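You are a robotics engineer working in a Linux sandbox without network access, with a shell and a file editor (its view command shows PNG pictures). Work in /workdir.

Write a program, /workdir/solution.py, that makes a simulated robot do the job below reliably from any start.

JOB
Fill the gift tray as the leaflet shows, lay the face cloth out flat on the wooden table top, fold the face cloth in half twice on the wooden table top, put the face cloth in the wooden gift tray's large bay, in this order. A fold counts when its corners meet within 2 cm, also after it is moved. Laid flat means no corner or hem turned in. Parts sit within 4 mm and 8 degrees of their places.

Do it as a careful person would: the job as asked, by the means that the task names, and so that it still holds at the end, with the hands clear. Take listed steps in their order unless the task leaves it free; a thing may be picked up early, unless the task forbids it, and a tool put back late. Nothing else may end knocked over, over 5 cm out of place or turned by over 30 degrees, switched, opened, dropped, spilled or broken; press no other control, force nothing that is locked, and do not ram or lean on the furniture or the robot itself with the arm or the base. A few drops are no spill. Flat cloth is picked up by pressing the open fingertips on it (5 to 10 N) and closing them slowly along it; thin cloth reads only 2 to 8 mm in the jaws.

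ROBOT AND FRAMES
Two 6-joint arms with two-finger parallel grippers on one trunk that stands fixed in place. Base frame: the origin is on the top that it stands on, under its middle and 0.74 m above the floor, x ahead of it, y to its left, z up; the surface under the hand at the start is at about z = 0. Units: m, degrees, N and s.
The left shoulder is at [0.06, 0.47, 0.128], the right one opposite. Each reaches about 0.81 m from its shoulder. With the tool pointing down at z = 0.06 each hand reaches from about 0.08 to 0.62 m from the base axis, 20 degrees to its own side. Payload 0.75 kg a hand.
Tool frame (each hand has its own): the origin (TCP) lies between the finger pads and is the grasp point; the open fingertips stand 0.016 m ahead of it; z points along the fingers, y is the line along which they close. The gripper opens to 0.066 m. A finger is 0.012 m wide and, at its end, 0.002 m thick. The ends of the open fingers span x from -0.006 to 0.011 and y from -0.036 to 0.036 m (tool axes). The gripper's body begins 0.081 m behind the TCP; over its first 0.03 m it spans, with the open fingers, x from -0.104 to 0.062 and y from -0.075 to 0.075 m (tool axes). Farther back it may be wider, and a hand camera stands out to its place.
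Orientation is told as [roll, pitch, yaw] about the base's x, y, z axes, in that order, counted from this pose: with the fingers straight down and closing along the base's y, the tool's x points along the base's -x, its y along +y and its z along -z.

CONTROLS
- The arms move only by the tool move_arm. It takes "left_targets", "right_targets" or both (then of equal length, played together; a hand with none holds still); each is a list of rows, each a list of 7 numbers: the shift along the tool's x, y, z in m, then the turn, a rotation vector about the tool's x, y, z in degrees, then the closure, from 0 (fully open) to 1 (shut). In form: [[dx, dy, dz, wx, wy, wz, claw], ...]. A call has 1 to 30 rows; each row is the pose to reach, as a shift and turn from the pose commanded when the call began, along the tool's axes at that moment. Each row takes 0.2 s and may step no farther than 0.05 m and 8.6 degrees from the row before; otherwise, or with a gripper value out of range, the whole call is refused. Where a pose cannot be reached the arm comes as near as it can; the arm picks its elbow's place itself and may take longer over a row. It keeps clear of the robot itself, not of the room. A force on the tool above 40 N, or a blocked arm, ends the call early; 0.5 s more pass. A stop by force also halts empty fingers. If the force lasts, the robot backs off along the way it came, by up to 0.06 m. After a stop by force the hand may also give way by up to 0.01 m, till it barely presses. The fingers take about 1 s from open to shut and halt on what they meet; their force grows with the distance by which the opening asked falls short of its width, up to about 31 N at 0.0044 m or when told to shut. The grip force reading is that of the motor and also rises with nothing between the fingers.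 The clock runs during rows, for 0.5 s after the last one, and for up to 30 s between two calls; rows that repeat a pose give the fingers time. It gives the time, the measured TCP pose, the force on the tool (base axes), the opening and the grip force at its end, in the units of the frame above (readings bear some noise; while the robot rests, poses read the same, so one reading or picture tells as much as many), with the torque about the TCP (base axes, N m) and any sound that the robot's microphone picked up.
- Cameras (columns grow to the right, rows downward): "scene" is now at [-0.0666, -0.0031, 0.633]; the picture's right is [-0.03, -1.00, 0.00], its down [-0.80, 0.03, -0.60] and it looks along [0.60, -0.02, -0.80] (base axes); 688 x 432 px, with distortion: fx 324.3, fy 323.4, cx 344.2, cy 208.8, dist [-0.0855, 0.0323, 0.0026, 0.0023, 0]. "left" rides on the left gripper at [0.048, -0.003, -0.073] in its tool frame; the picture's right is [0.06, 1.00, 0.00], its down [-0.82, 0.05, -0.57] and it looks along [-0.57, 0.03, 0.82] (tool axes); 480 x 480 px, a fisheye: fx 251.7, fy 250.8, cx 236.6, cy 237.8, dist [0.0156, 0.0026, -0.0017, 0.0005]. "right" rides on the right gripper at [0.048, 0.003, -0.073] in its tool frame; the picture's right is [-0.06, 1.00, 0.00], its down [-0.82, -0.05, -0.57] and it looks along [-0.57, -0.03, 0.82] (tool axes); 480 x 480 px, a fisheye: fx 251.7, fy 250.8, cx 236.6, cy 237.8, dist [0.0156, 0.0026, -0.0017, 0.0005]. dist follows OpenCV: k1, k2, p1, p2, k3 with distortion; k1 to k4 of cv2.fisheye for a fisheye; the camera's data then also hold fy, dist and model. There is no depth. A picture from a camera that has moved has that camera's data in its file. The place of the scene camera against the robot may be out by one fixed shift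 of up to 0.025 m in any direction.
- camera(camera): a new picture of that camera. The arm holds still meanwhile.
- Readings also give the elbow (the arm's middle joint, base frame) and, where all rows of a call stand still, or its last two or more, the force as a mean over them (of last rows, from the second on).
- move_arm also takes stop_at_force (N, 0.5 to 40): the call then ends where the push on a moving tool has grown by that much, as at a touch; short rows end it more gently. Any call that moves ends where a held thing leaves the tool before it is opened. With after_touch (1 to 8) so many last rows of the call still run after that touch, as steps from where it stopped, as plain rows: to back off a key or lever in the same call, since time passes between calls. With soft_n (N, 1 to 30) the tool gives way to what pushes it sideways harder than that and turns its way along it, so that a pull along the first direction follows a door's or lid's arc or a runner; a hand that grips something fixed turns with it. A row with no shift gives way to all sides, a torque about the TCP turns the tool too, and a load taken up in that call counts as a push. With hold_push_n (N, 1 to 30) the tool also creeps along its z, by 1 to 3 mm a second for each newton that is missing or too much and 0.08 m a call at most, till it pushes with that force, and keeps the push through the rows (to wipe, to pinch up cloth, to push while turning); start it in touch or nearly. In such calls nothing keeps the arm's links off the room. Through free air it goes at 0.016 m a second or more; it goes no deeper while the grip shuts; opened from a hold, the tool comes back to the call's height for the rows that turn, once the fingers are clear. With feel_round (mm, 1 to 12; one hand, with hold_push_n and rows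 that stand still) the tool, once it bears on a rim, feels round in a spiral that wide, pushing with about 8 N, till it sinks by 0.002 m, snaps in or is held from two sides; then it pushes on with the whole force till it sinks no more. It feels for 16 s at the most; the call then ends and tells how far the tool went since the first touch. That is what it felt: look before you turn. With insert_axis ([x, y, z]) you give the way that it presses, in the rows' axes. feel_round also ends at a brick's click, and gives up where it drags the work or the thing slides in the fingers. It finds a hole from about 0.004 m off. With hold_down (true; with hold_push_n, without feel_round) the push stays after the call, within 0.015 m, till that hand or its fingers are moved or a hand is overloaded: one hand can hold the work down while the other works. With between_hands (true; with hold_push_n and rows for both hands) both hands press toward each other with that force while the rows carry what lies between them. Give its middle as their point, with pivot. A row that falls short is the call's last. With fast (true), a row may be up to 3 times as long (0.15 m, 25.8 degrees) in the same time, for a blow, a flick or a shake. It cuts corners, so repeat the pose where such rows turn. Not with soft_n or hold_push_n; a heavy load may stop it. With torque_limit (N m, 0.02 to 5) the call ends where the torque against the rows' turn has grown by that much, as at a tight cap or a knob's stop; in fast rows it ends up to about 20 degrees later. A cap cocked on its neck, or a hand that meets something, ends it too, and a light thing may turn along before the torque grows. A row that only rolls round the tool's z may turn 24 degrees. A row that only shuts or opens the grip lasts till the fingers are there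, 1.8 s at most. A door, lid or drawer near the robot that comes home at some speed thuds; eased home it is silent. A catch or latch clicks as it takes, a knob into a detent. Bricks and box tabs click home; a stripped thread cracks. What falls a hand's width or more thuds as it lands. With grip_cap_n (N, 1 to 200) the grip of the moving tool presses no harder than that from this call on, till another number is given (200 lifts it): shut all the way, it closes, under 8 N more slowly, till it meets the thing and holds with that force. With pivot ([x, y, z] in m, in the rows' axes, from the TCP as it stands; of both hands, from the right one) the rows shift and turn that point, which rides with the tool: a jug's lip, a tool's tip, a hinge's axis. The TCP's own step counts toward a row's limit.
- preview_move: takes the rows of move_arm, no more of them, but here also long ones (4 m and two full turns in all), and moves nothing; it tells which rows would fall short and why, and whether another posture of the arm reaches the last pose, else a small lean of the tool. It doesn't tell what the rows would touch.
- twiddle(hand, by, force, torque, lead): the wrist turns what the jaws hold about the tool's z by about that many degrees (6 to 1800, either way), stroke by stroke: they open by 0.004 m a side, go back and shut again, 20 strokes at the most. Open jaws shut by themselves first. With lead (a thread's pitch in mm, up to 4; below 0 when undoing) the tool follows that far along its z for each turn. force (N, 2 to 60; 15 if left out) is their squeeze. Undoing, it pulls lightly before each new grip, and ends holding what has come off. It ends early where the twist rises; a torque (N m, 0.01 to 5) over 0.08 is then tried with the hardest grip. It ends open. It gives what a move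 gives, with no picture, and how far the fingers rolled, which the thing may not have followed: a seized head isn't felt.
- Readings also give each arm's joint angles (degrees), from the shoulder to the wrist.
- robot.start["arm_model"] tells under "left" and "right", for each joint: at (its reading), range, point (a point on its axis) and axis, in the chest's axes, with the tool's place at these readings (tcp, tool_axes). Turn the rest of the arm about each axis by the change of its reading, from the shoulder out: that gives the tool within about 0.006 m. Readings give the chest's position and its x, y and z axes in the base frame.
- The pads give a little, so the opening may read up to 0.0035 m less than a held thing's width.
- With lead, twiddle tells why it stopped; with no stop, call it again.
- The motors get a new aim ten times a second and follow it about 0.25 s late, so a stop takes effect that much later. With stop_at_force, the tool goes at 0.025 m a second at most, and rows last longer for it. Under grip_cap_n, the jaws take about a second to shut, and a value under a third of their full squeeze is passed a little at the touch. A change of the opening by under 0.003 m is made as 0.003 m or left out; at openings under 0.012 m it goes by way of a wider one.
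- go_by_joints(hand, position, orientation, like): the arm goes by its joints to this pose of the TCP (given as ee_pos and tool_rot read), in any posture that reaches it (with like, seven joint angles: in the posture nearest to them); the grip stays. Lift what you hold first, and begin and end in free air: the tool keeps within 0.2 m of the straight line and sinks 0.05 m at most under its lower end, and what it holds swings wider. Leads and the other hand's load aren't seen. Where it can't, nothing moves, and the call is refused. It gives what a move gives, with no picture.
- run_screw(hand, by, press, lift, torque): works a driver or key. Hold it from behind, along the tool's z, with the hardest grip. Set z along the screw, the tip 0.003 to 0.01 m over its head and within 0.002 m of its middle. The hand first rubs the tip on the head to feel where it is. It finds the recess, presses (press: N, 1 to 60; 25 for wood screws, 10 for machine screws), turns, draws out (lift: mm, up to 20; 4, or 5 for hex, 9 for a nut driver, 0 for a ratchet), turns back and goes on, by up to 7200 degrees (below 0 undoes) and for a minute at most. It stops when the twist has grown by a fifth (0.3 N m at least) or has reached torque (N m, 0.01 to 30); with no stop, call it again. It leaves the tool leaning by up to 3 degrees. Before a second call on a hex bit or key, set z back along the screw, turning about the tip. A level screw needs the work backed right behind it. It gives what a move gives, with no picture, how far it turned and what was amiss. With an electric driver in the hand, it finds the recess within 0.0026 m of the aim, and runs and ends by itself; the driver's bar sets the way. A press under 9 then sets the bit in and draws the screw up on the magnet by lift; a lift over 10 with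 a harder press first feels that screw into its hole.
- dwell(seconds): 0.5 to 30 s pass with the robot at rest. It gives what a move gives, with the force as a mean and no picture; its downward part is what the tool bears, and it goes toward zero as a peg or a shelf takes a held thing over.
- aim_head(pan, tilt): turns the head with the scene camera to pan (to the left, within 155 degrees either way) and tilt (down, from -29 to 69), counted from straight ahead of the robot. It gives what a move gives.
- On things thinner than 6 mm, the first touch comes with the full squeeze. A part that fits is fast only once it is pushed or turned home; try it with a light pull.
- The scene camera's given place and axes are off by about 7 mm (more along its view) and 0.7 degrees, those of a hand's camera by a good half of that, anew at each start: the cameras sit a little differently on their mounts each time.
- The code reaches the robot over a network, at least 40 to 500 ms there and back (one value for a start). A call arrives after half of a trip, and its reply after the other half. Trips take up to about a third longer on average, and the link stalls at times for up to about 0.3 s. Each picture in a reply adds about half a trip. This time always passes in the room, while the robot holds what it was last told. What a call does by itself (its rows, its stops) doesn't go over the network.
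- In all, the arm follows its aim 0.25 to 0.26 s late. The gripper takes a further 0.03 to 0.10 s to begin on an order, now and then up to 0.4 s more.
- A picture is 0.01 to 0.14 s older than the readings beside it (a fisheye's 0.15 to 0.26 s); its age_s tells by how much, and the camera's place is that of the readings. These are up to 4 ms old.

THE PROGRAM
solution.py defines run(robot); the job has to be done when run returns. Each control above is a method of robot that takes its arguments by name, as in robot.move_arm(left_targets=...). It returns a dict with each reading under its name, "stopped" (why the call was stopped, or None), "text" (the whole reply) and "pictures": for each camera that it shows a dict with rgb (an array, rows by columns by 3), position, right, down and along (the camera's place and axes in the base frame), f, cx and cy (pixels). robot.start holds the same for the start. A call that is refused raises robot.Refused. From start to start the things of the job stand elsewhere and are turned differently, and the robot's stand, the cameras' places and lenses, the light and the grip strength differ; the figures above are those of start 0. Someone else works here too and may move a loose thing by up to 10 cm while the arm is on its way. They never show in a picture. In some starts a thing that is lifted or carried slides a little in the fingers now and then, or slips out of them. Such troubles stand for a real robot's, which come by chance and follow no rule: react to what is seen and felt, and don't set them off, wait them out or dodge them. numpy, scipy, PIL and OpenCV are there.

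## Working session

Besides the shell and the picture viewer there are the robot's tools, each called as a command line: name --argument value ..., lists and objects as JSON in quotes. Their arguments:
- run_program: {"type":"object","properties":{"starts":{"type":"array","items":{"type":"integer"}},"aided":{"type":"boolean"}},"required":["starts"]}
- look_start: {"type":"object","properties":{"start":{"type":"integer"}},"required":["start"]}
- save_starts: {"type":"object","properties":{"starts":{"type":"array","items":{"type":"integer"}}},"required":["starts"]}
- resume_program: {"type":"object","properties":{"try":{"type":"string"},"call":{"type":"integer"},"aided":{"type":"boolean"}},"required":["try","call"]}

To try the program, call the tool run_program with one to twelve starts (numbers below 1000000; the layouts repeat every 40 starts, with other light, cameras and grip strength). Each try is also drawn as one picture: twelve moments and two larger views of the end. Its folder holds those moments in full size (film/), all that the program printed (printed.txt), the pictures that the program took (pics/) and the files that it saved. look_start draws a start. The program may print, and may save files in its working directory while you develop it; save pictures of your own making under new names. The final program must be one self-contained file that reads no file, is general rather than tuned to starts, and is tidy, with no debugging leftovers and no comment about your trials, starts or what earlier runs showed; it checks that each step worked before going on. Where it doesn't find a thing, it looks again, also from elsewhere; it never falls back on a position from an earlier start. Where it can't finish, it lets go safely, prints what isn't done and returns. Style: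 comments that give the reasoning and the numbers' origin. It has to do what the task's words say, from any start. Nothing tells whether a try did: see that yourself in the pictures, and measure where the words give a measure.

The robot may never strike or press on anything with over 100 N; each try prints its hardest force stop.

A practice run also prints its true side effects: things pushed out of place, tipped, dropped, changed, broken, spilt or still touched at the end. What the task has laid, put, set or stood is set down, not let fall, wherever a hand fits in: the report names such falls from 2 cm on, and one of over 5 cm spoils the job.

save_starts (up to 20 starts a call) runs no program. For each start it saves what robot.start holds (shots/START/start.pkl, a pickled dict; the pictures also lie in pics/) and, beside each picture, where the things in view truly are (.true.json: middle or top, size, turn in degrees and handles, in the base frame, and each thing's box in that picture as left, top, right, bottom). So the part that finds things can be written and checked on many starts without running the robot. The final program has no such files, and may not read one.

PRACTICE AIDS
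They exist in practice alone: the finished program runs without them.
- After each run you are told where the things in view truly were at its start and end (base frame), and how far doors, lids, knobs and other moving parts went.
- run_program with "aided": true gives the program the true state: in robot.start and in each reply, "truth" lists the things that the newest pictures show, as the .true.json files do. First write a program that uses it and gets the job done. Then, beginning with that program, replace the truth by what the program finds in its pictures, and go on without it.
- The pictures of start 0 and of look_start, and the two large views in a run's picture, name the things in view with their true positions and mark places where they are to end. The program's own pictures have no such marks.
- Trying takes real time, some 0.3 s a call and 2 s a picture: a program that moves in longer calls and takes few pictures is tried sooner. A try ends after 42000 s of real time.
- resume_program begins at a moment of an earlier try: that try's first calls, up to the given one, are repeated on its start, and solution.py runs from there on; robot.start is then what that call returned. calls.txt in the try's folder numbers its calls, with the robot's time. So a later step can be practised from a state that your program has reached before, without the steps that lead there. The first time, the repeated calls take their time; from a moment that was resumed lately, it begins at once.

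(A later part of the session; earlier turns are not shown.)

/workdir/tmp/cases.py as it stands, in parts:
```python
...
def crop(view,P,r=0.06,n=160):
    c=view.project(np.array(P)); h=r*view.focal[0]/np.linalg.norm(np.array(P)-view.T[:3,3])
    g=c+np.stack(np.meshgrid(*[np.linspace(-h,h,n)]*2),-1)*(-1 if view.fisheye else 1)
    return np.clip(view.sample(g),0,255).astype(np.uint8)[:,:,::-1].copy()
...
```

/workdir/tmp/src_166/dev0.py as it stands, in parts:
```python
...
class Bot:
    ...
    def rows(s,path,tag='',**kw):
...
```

View /workdir/tmp/m.png

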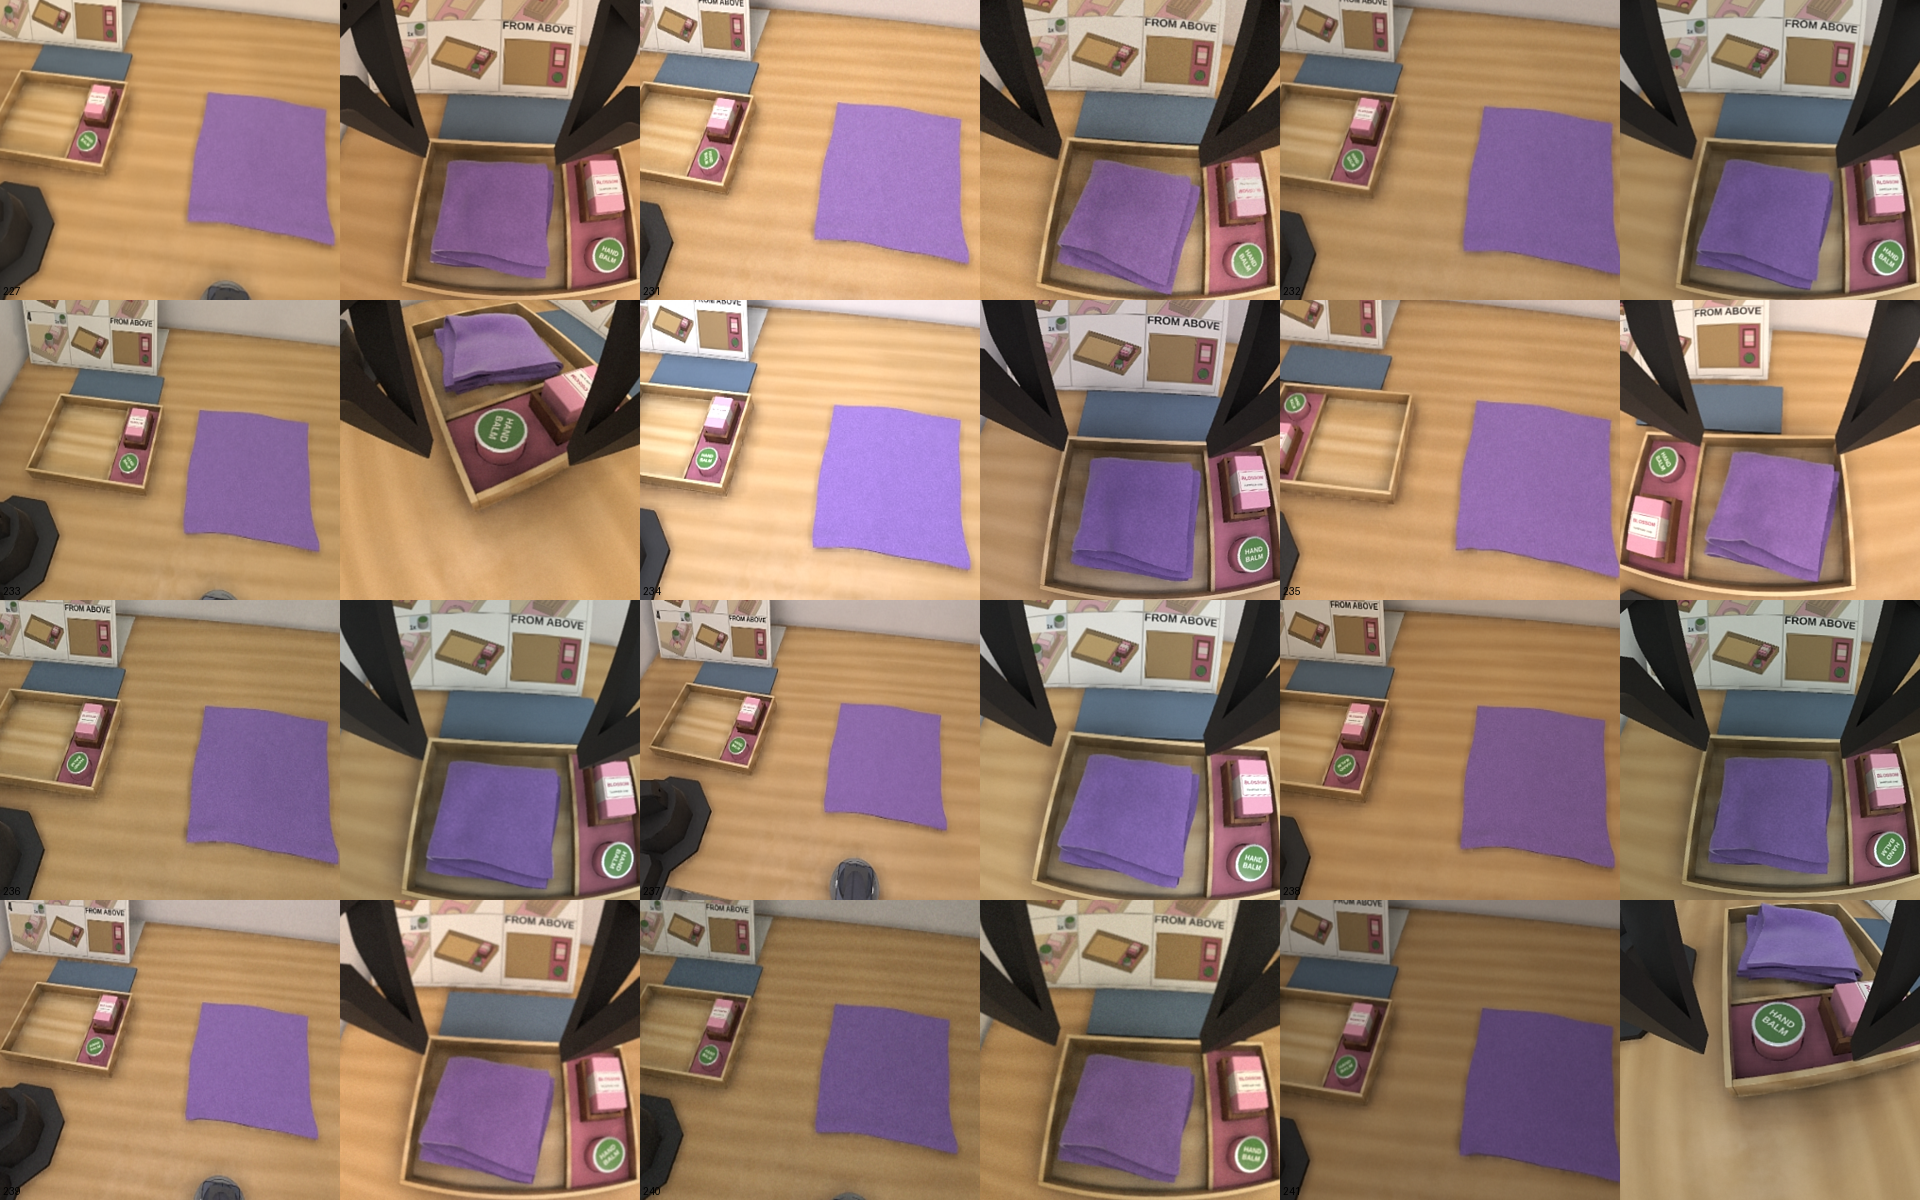

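View /workdir/tmp/m2.png

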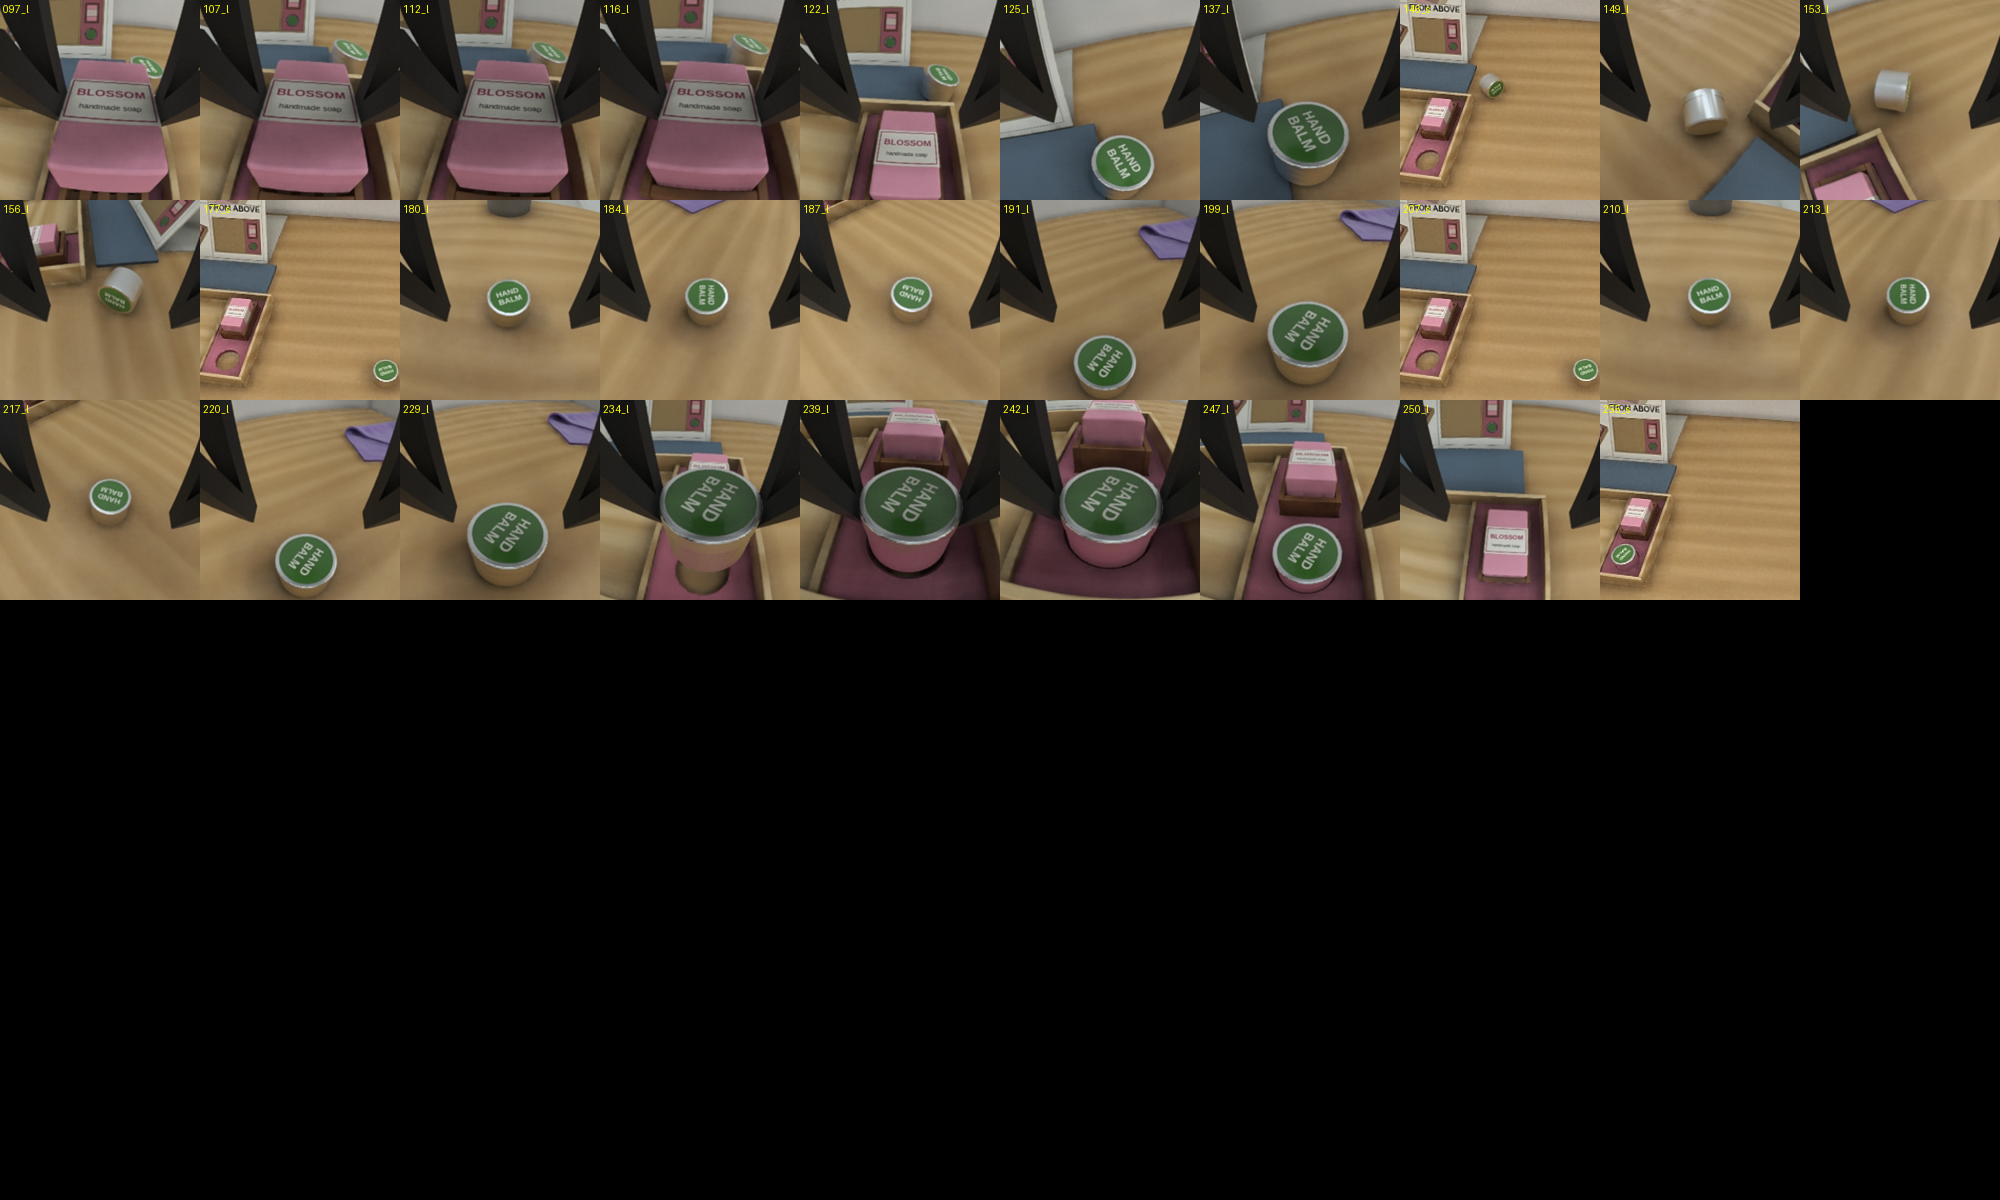

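```bash
cd /workdir; sed -n 1,4p runs/166_start236/calls.txt | cut -c1-200; for d in runs/166_start*; do echo $d $(wc -l < $d/calls.txt); grep -i "left the\|thud\|stop" $d/calls.txt | grep -v "as was asked" | cut -c1-170 | head -8; done; grep -n -B3 -A22 "def persist" solution.py
```

```text
1 4.7 s move_arm
2 5.8 s go_by_joints
3 6.9 s go_by_joints
4 8.4 s aim_head
runs/166_start227 261
runs/166_start231 268
runs/166_start232 275
runs/166_start233 291
runs/166_start234 254
runs/166_start235 285
runs/166_start236 334
runs/166_start237 293
runs/166_start238 247
runs/166_start239 280
runs/166_start240 242
runs/166_start241 301
910-        self.lift([arm for arm in self.arms if tips_of(arm.pose)[2] < 0.07], 0.06)
911-        self.lift([arm for arm in self.arms if np.linalg.norm(offset(arm.pose, arm.aim)[:3]) > 0.01], 0.01)
912-
913:    def persist(self, step, tries):
914-        """Repeats a step till it tells that the work is done.  After trouble it lets go safely and goes on."""
915-        troubled = False
916-        for _ in range(tries):
917-            try:
918-                if troubled:
919-                    self.set_free()
920-                troubled = False
921-                if step():
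922-                    return True
923-            except self.setbacks as trouble:
924-                print('Trying again, since', trouble)
925-                troubled = True
926-        return False
927-
928-    def look(self, arm=None):
929-        """A balanced picture, from a hand or else the head, with its camera's true pose."""
930-        if not self.at_rest and arm:        # a hand's picture is up to 0.26 s old
931-            self.call('dwell', seconds=0.5)
932-        name = arm.side if arm else 'scene'
933-        view = View(self.robot.camera(camera=name)['pictures'][name])
934-        if arm:
935-            view.read = view.told @ np.linalg.inv(arm.told_mount)
```

```bash
cd /workdir; sed -n 1,20p solution.py; grep -n -i "trial\|earlier run\|start [0-9]\|run [0-9]\|tried\|truth\|debug\|TODO\|pickle\|imwrite\|print(" solution.py; sed -n '/^class Filler/,/^SIDE = /p' solution.py | tail -150
```

```text
"""Fills the gift tray, spreads the face cloth, folds it twice and lays it in the tray's large bay.

1. The cameras and arms are calibrated on the tray, since their readings are off by more than its pockets allow.
2. The left hand sets the soap dish, the soap and the tin into their places, watching part and pocket in one
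   picture.  A part that has been moved or has slipped is sought again and, if it has fallen over, set upright.
3. Both hands hang the cloth up by a hem and lay it out, then fold it toward the robot.  The right hand folds
   it once more, and the left one tows it into the bay.

Each step is chosen by a fresh look at how things lie, so one that has not worked is done again.
"""
import contextlib
import copy
import itertools

import cv2
import numpy as np
from scipy.optimize import least_squares
from scipy.spatial.transform import Rotation

# ----------------------------------------------------------------------------
924:                print('Trying again, since', trouble)
1125:        self.grips_tried = []               # on fallen parts
1226:        part.pose, views, tried = None, [head], []
1229:            spots = [xy for xy in spots if self.is_near(xy) and all(np.linalg.norm(xy - old) > 0.025 for old in tried)]
1230:            tried.append(min(spots, key=lambda xy: np.linalg.norm(xy - last), default=anywhere))
1231:            views = [head] + self.look_round(tried[-1])
1233:            T, agreement = part.skin.locate(views, scenes, tried[-1])
1436:        def failures(tool):         # if a part still lies where a like grip was tried, that grip has failed
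1437:            return sum(np.linalg.norm(offset(tool, old) / np.repeat((0.01, 25), 3)) < 1 for old in self.grips_tried)
1443:        self.grips_tried.append(tool)
2072:        print('The gift tray is filled, with the folded face cloth in its large bay.')
2074:        print('Not done: %s.  Reason: %s.' % ('; '.join(to_do), trouble))
2079:        print('The hands could not be taken clear: %s.' % trouble)
        so a part that the rim holds up is stirred about under a light push till it slips in."""
        body, arm = self.body, self.arm
        body.go(arm, seat, step=0.0025, stop_at_force=5, touching=True)
        for angle in (0, 90):
            if arm.pose[2, 3] > seat[2, 3] + 0.0045:
                aside = 0.0035 * at(toward(yaw_of(self.tray) + 90 + angle), 0)
                body.go(arm, *[pose(k * aside + 0.001 * UP) @ seat for k in (1, -1, 0)], step=0.002, touching=True)

    def put(self, part, held):
        """Sets the held part into its place and lets go.  Gives its pose then, or None if it got lost."""
        body, arm = self.body, self.arm
        goal = self.seating(part, held) @ held
        # Going down, the leaning hand strays ahead, onto a pocket's far rim; the soap settles back once let go.
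        bias = vec(0.0005 if part is self.soap else -0.0005, 0, 0)

        def tool_at(z):
            return pose(bias + UP * (z - part.seat)) @ self.place_of(part, goal) @ np.linalg.inv(held)

        z = over = CARRY_HEIGHT + 0.01 * (part is not self.dish)
        hover = part.rim + 0.003
        self.travel(tool_at(over), tool_at(over)[2, 3], step=0.025)
        for _ in range(16):
            held = self.see_held(part, held)
            if held is None:
                return None
            d = offset(arm.pose @ held, self.place_of(part, arm.pose @ held))
            if z < hover:
                highest = apply(arm.pose @ held, part.model.solids[0].low)[:, 2].max() - self.tray[2, 3]
                if np.linalg.norm(d[:2]) < 0.005 and highest < part.rim - 0.002:
                    break
                # Caught on the rim, it tips toward the side where there is room.
                tipped = at((arm.pose @ held)[:2, 2] - self.tray[:2, 2], 0)
                bias = np.clip(bias + np.clip(tipped / 0.04, -1, 1) * 0.001, -0.003, 0.003)
            aligned = np.linalg.norm((d[:3] - bias)[:2]) < 0.0015 and np.linalg.norm(d[3:]) < 2
            if z == hover and self.tray_seen and aligned:
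                z = part.seat - 0.002       # aimed a little low, to make sure of the touch
                self.lower(tool_at(z))
            else:
                z = hover if self.tray_seen else over
                body.go(arm, tool_at(z), step=0.012)
                body.settle([arm], 0.001, 5)
        else:
            body.go(arm, pose(-UP * 0.06) @ arm.aim, step=0.004, stop_at_force=5, touching=True)
        part.pose = arm.pose @ held
        self.let_go(part.width)
        view = body.look(arm)
        self.track_tray(view)
        return self.follow(view, part, part.pose, 30)

    # ---- setting a fallen part upright ----

    def plan_turn(self, part):
        """The tool's pose and the jaws' width for the grip, and its pose for setting the part down on
        a free spot, that bring it nearest to upright."""
        def cost(tool, width):      # a millimetre too little room weighs as much as another turn
            if not all(map(self.arm.reaches, (tool, raised(tool), plumb_over(tool)))):
                return np.inf
            room = min(self.clearance(tool, min(width + play, FULL_OPENING), part) for play in (0.016, 0.004))
            return 1000 * max(0.003 - room, 0) + 40 * max(0.012 - room, 0) + 0.001 * abs(self.arm.joints(tool)[5])

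        def free_radius(xy):        # a leaning hand needs 0.17 m
            points = np.vstack([apply(T, model.points) for model, T in self.others(part)])
            return min(0.17, np.linalg.norm(points[:, :2] - xy, axis=1).min())

        def failures(tool):         # if a part still lies where a like grip was tried, that grip has failed
            return sum(np.linalg.norm(offset(tool, old) / np.repeat((0.01, 25), 3)) < 1 for old in self.grips_tried)

        _, tool, width, lean, tall = min(part.ways_to_turn(),
                                         key=lambda way: way[0] + cost(*way[1:3]) + failures(way[1]))
        if np.isinf(cost(tool, width)):
            raise Trouble('the %s is out of reach' % part.name)
        self.grips_tried.append(tool)
        # Leaning along the arm would straighten the wrist, so the part's width is laid along the arm.
        xy = max(FREE_SPOTS, key=free_radius)
        yaws = heading(xy - self.arm.shoulder[:2]) + vec(90, -90, 90 * (width == part.width))
        middle = apply(np.linalg.inv(tool) @ part.pose, UP * part.height / 2)
        ends = [pose(at(xy, tall / 2), down(yaw, lean, yaw)) @ pose(-middle) for yaw in yaws]
        return tool, width, min(ends, key=lambda end: cost(end, width))

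    def turn_up(self, part):
        """Takes a part that leans or has fallen over, turns it by up to a right angle and sets it down."""
        body, arm = self.body, self.arm

        def go_over(T, rise, **options):      # on the way between two leans the fingers point down
            way = raised(arm.aim), plumb_over(arm.aim), plumb_over(T), raised(T), pose(UP * rise) @ T
            if body.go(arm, *way, step=0.025, **options):
                raise Trouble('the %s could not be turned' % part.name)
            body.settle([arm], 0.0015, 4)

        tool, width, end = self.plan_turn(part)
        top = apply(part.pose, part.model.points)[:, 2].max()
        go_over(tool, top + 0.02 - tips_of(tool)[2], opening=width + 0.016)
        if self.grasp(part, tool, width) is not None:
            go_over(end, 0.012)
            for force in (6, 7):
                if tips_of(arm.pose)[2] > tips_of(end)[2] + 0.003:
                    body.go(arm, pose(-UP * 0.002) @ end, step=0.003, stop_at_force=force, touching=True)
            self.let_go(width + 0.005)
        part.pose = None
        go_over(plumb_over(arm.aim), 0)

    # ---- the whole ----

    def inspect(self):
        """A look from the hand into the tray, to see whether its parts are still in place."""
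        x, y, _ = apply(self.tray, TRAY.pivot)      # right over the pockets, so that the fingers hide nothing
        self.travel(pose((x + 0.025, y, 0.16), down(0)), 0.16, opening=FULL_OPENING)
        view = self.body.look(self.arm)
        if not any(self.track_tray(view) for _ in range(2)):
            raise Trouble('the gift tray was not found')
        for part in (self.tin, self.soap, self.dish):
            hidden = part is self.dish and self.in_place(self.soap)
            if self.in_place(part) and not hidden:
                seen = self.follow(view, part, part.pose, 10)
                # From up here it is seen to some 3 mm and 4 degrees only; out of its pocket it is off by far more.
                if seen is None or np.linalg.norm(offset(seen, part.pose) / np.repeat((0.007, 12), 3)) > 1:
                    part.pose = seen

    def handle(self, part):
        """Brings a part whose pose is known one step on: upright, or else into its place."""
        placed = None
        try:
            if tilt_of(part.pose) > UPRIGHT:
                self.turn_up(part)
            else:
                held = self.pick(part)
                placed = None if held is None else self.put(part, held)
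        finally:
            part.pose, part.last_touched = placed, tips_of(self.arm.pose)[:2]

    def advance(self):
        """Takes the next step that the first missing part needs.  True once none is missing."""
        for part in [p for p in self.parts if not self.in_place(p)][:1]:
            if part.pose is None:
                self.locate(part)
            if not self.in_place(part):     # it may have fallen right into its place
                self.handle(part)
            if all(map(self.in_place, self.parts)):
                self.inspect()
        return all(map(self.in_place, self.parts))

    def fill(self):
        if not self.body.persist(self.advance, 16):     # without any trouble it takes three steps
            raise Trouble('not in its place: the ' + ', the '.join(p.name for p in self.parts if not self.in_place(p)))


# ----------------------------------------------------------------------------
# Seeing the cloth: its outline on the table, its corners and edges.
# ----------------------------------------------------------------------------
SIDE = 0.300        # of the square cloth
```

```bash
cd /workdir; python3 - <<'E'
import glob,os,numpy as np
from PIL import Image, ImageDraw
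S=[227]+list(range(231,242)); rows=[]
for s in S:
    d=f'runs/166_start{s}/pics'; n=lambda f:int(os.path.basename(f)[:3])
    rs=[n(f) for f in sorted(glob.glob(d+'/*_right.png'))]; g=np.argmax(np.diff(rs)); lo,hi=rs[g],rs[g+1]
    fs=[f for f in sorted(glob.glob(d+'/*.png')) if lo<n(f)<hi]
    print(s,lo,hi,''.join('S' if 'scene' in f else '.' for f in fs))
    if sum('scene' in f for f in fs)>3 and s!=236: rows.append((s,fs))
out=[]
for s,fs in rows:
    idx=[i for i,f in enumerate(fs) if 'scene' in f][2:-1]
    for i in idx: out.append((s,fs[max(0,i-4):i+3]))
W=Image.new('RGB',(7*230,200*len(out)))
for r,(s,fs) in enumerate(out):
    for k,f in enumerate(fs):
        im=Image.open(f); im=im.rotate(180).crop((60,110,420,423)) if 'left' in f else im.crop((90,70,380,322))
        W.paste(im.resize((230,200)),(230*k,200*r)); ImageDraw.Draw(W).text((230*k+3,200*r+3),f'{s} '+os.path.basename(f)[:5],fill=(255,0,0))
W.save('tmp/m.png'); print(W.size)
E
```

```text
227 37 157 SS...................S
231 37 166 SS....................S
232 38 186 SS........S.................S
233 37 181 SS....................S....S
234 37 168 SS...................S
235 38 206 SS...............S...........S
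236 38 258 SS...............S...S.....S..........S
237 37 209 SS..S...........................S
238 37 154 SS...................S
239 39 202 SS.........................S
240 37 149 SS...................S
241 38 181 SS......................S
(1610, 800)
```

View /workdir/tmp/m.png

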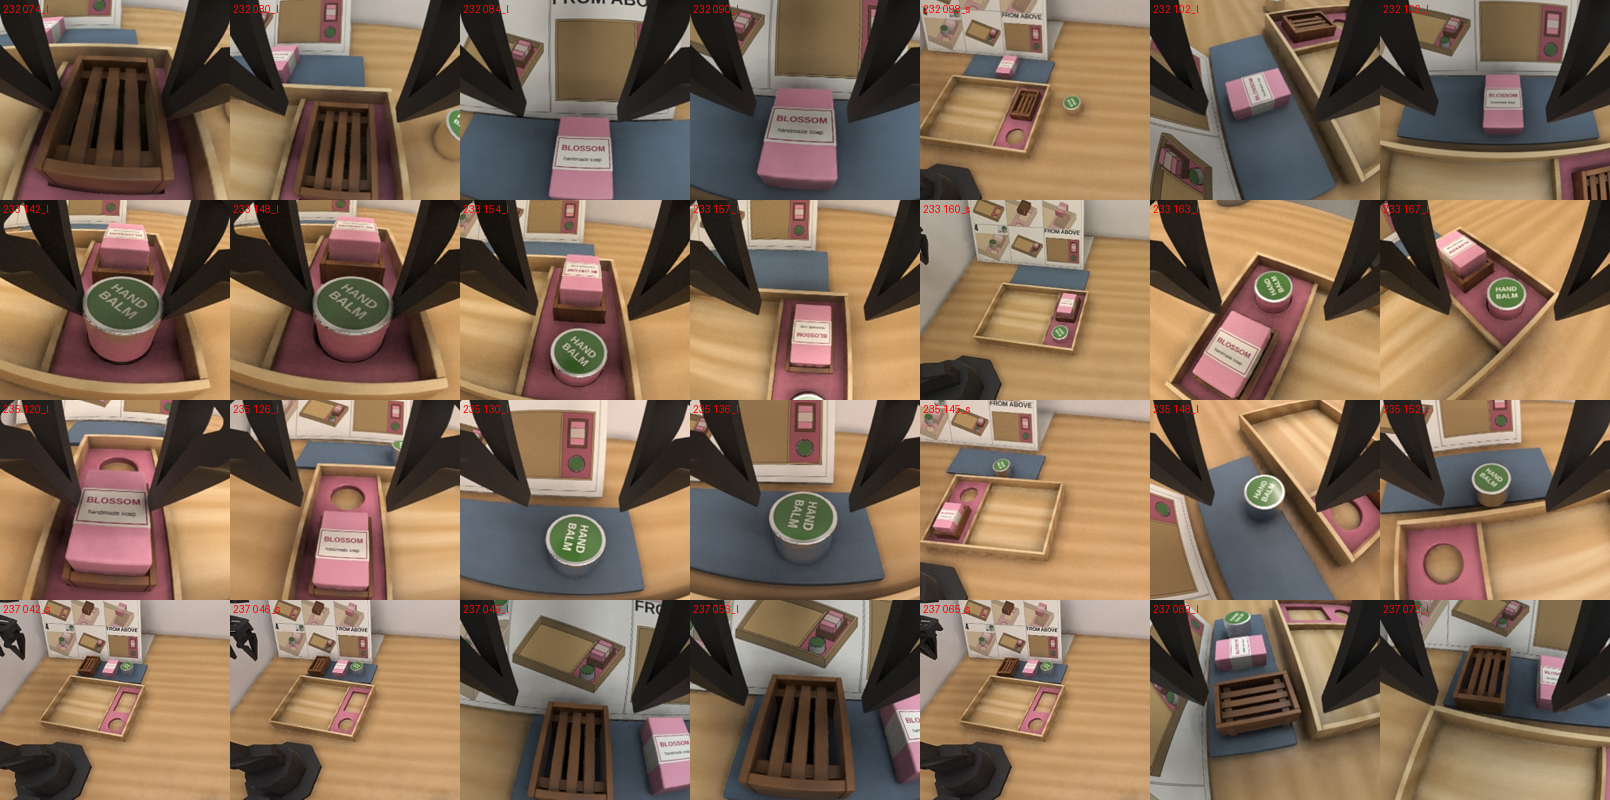

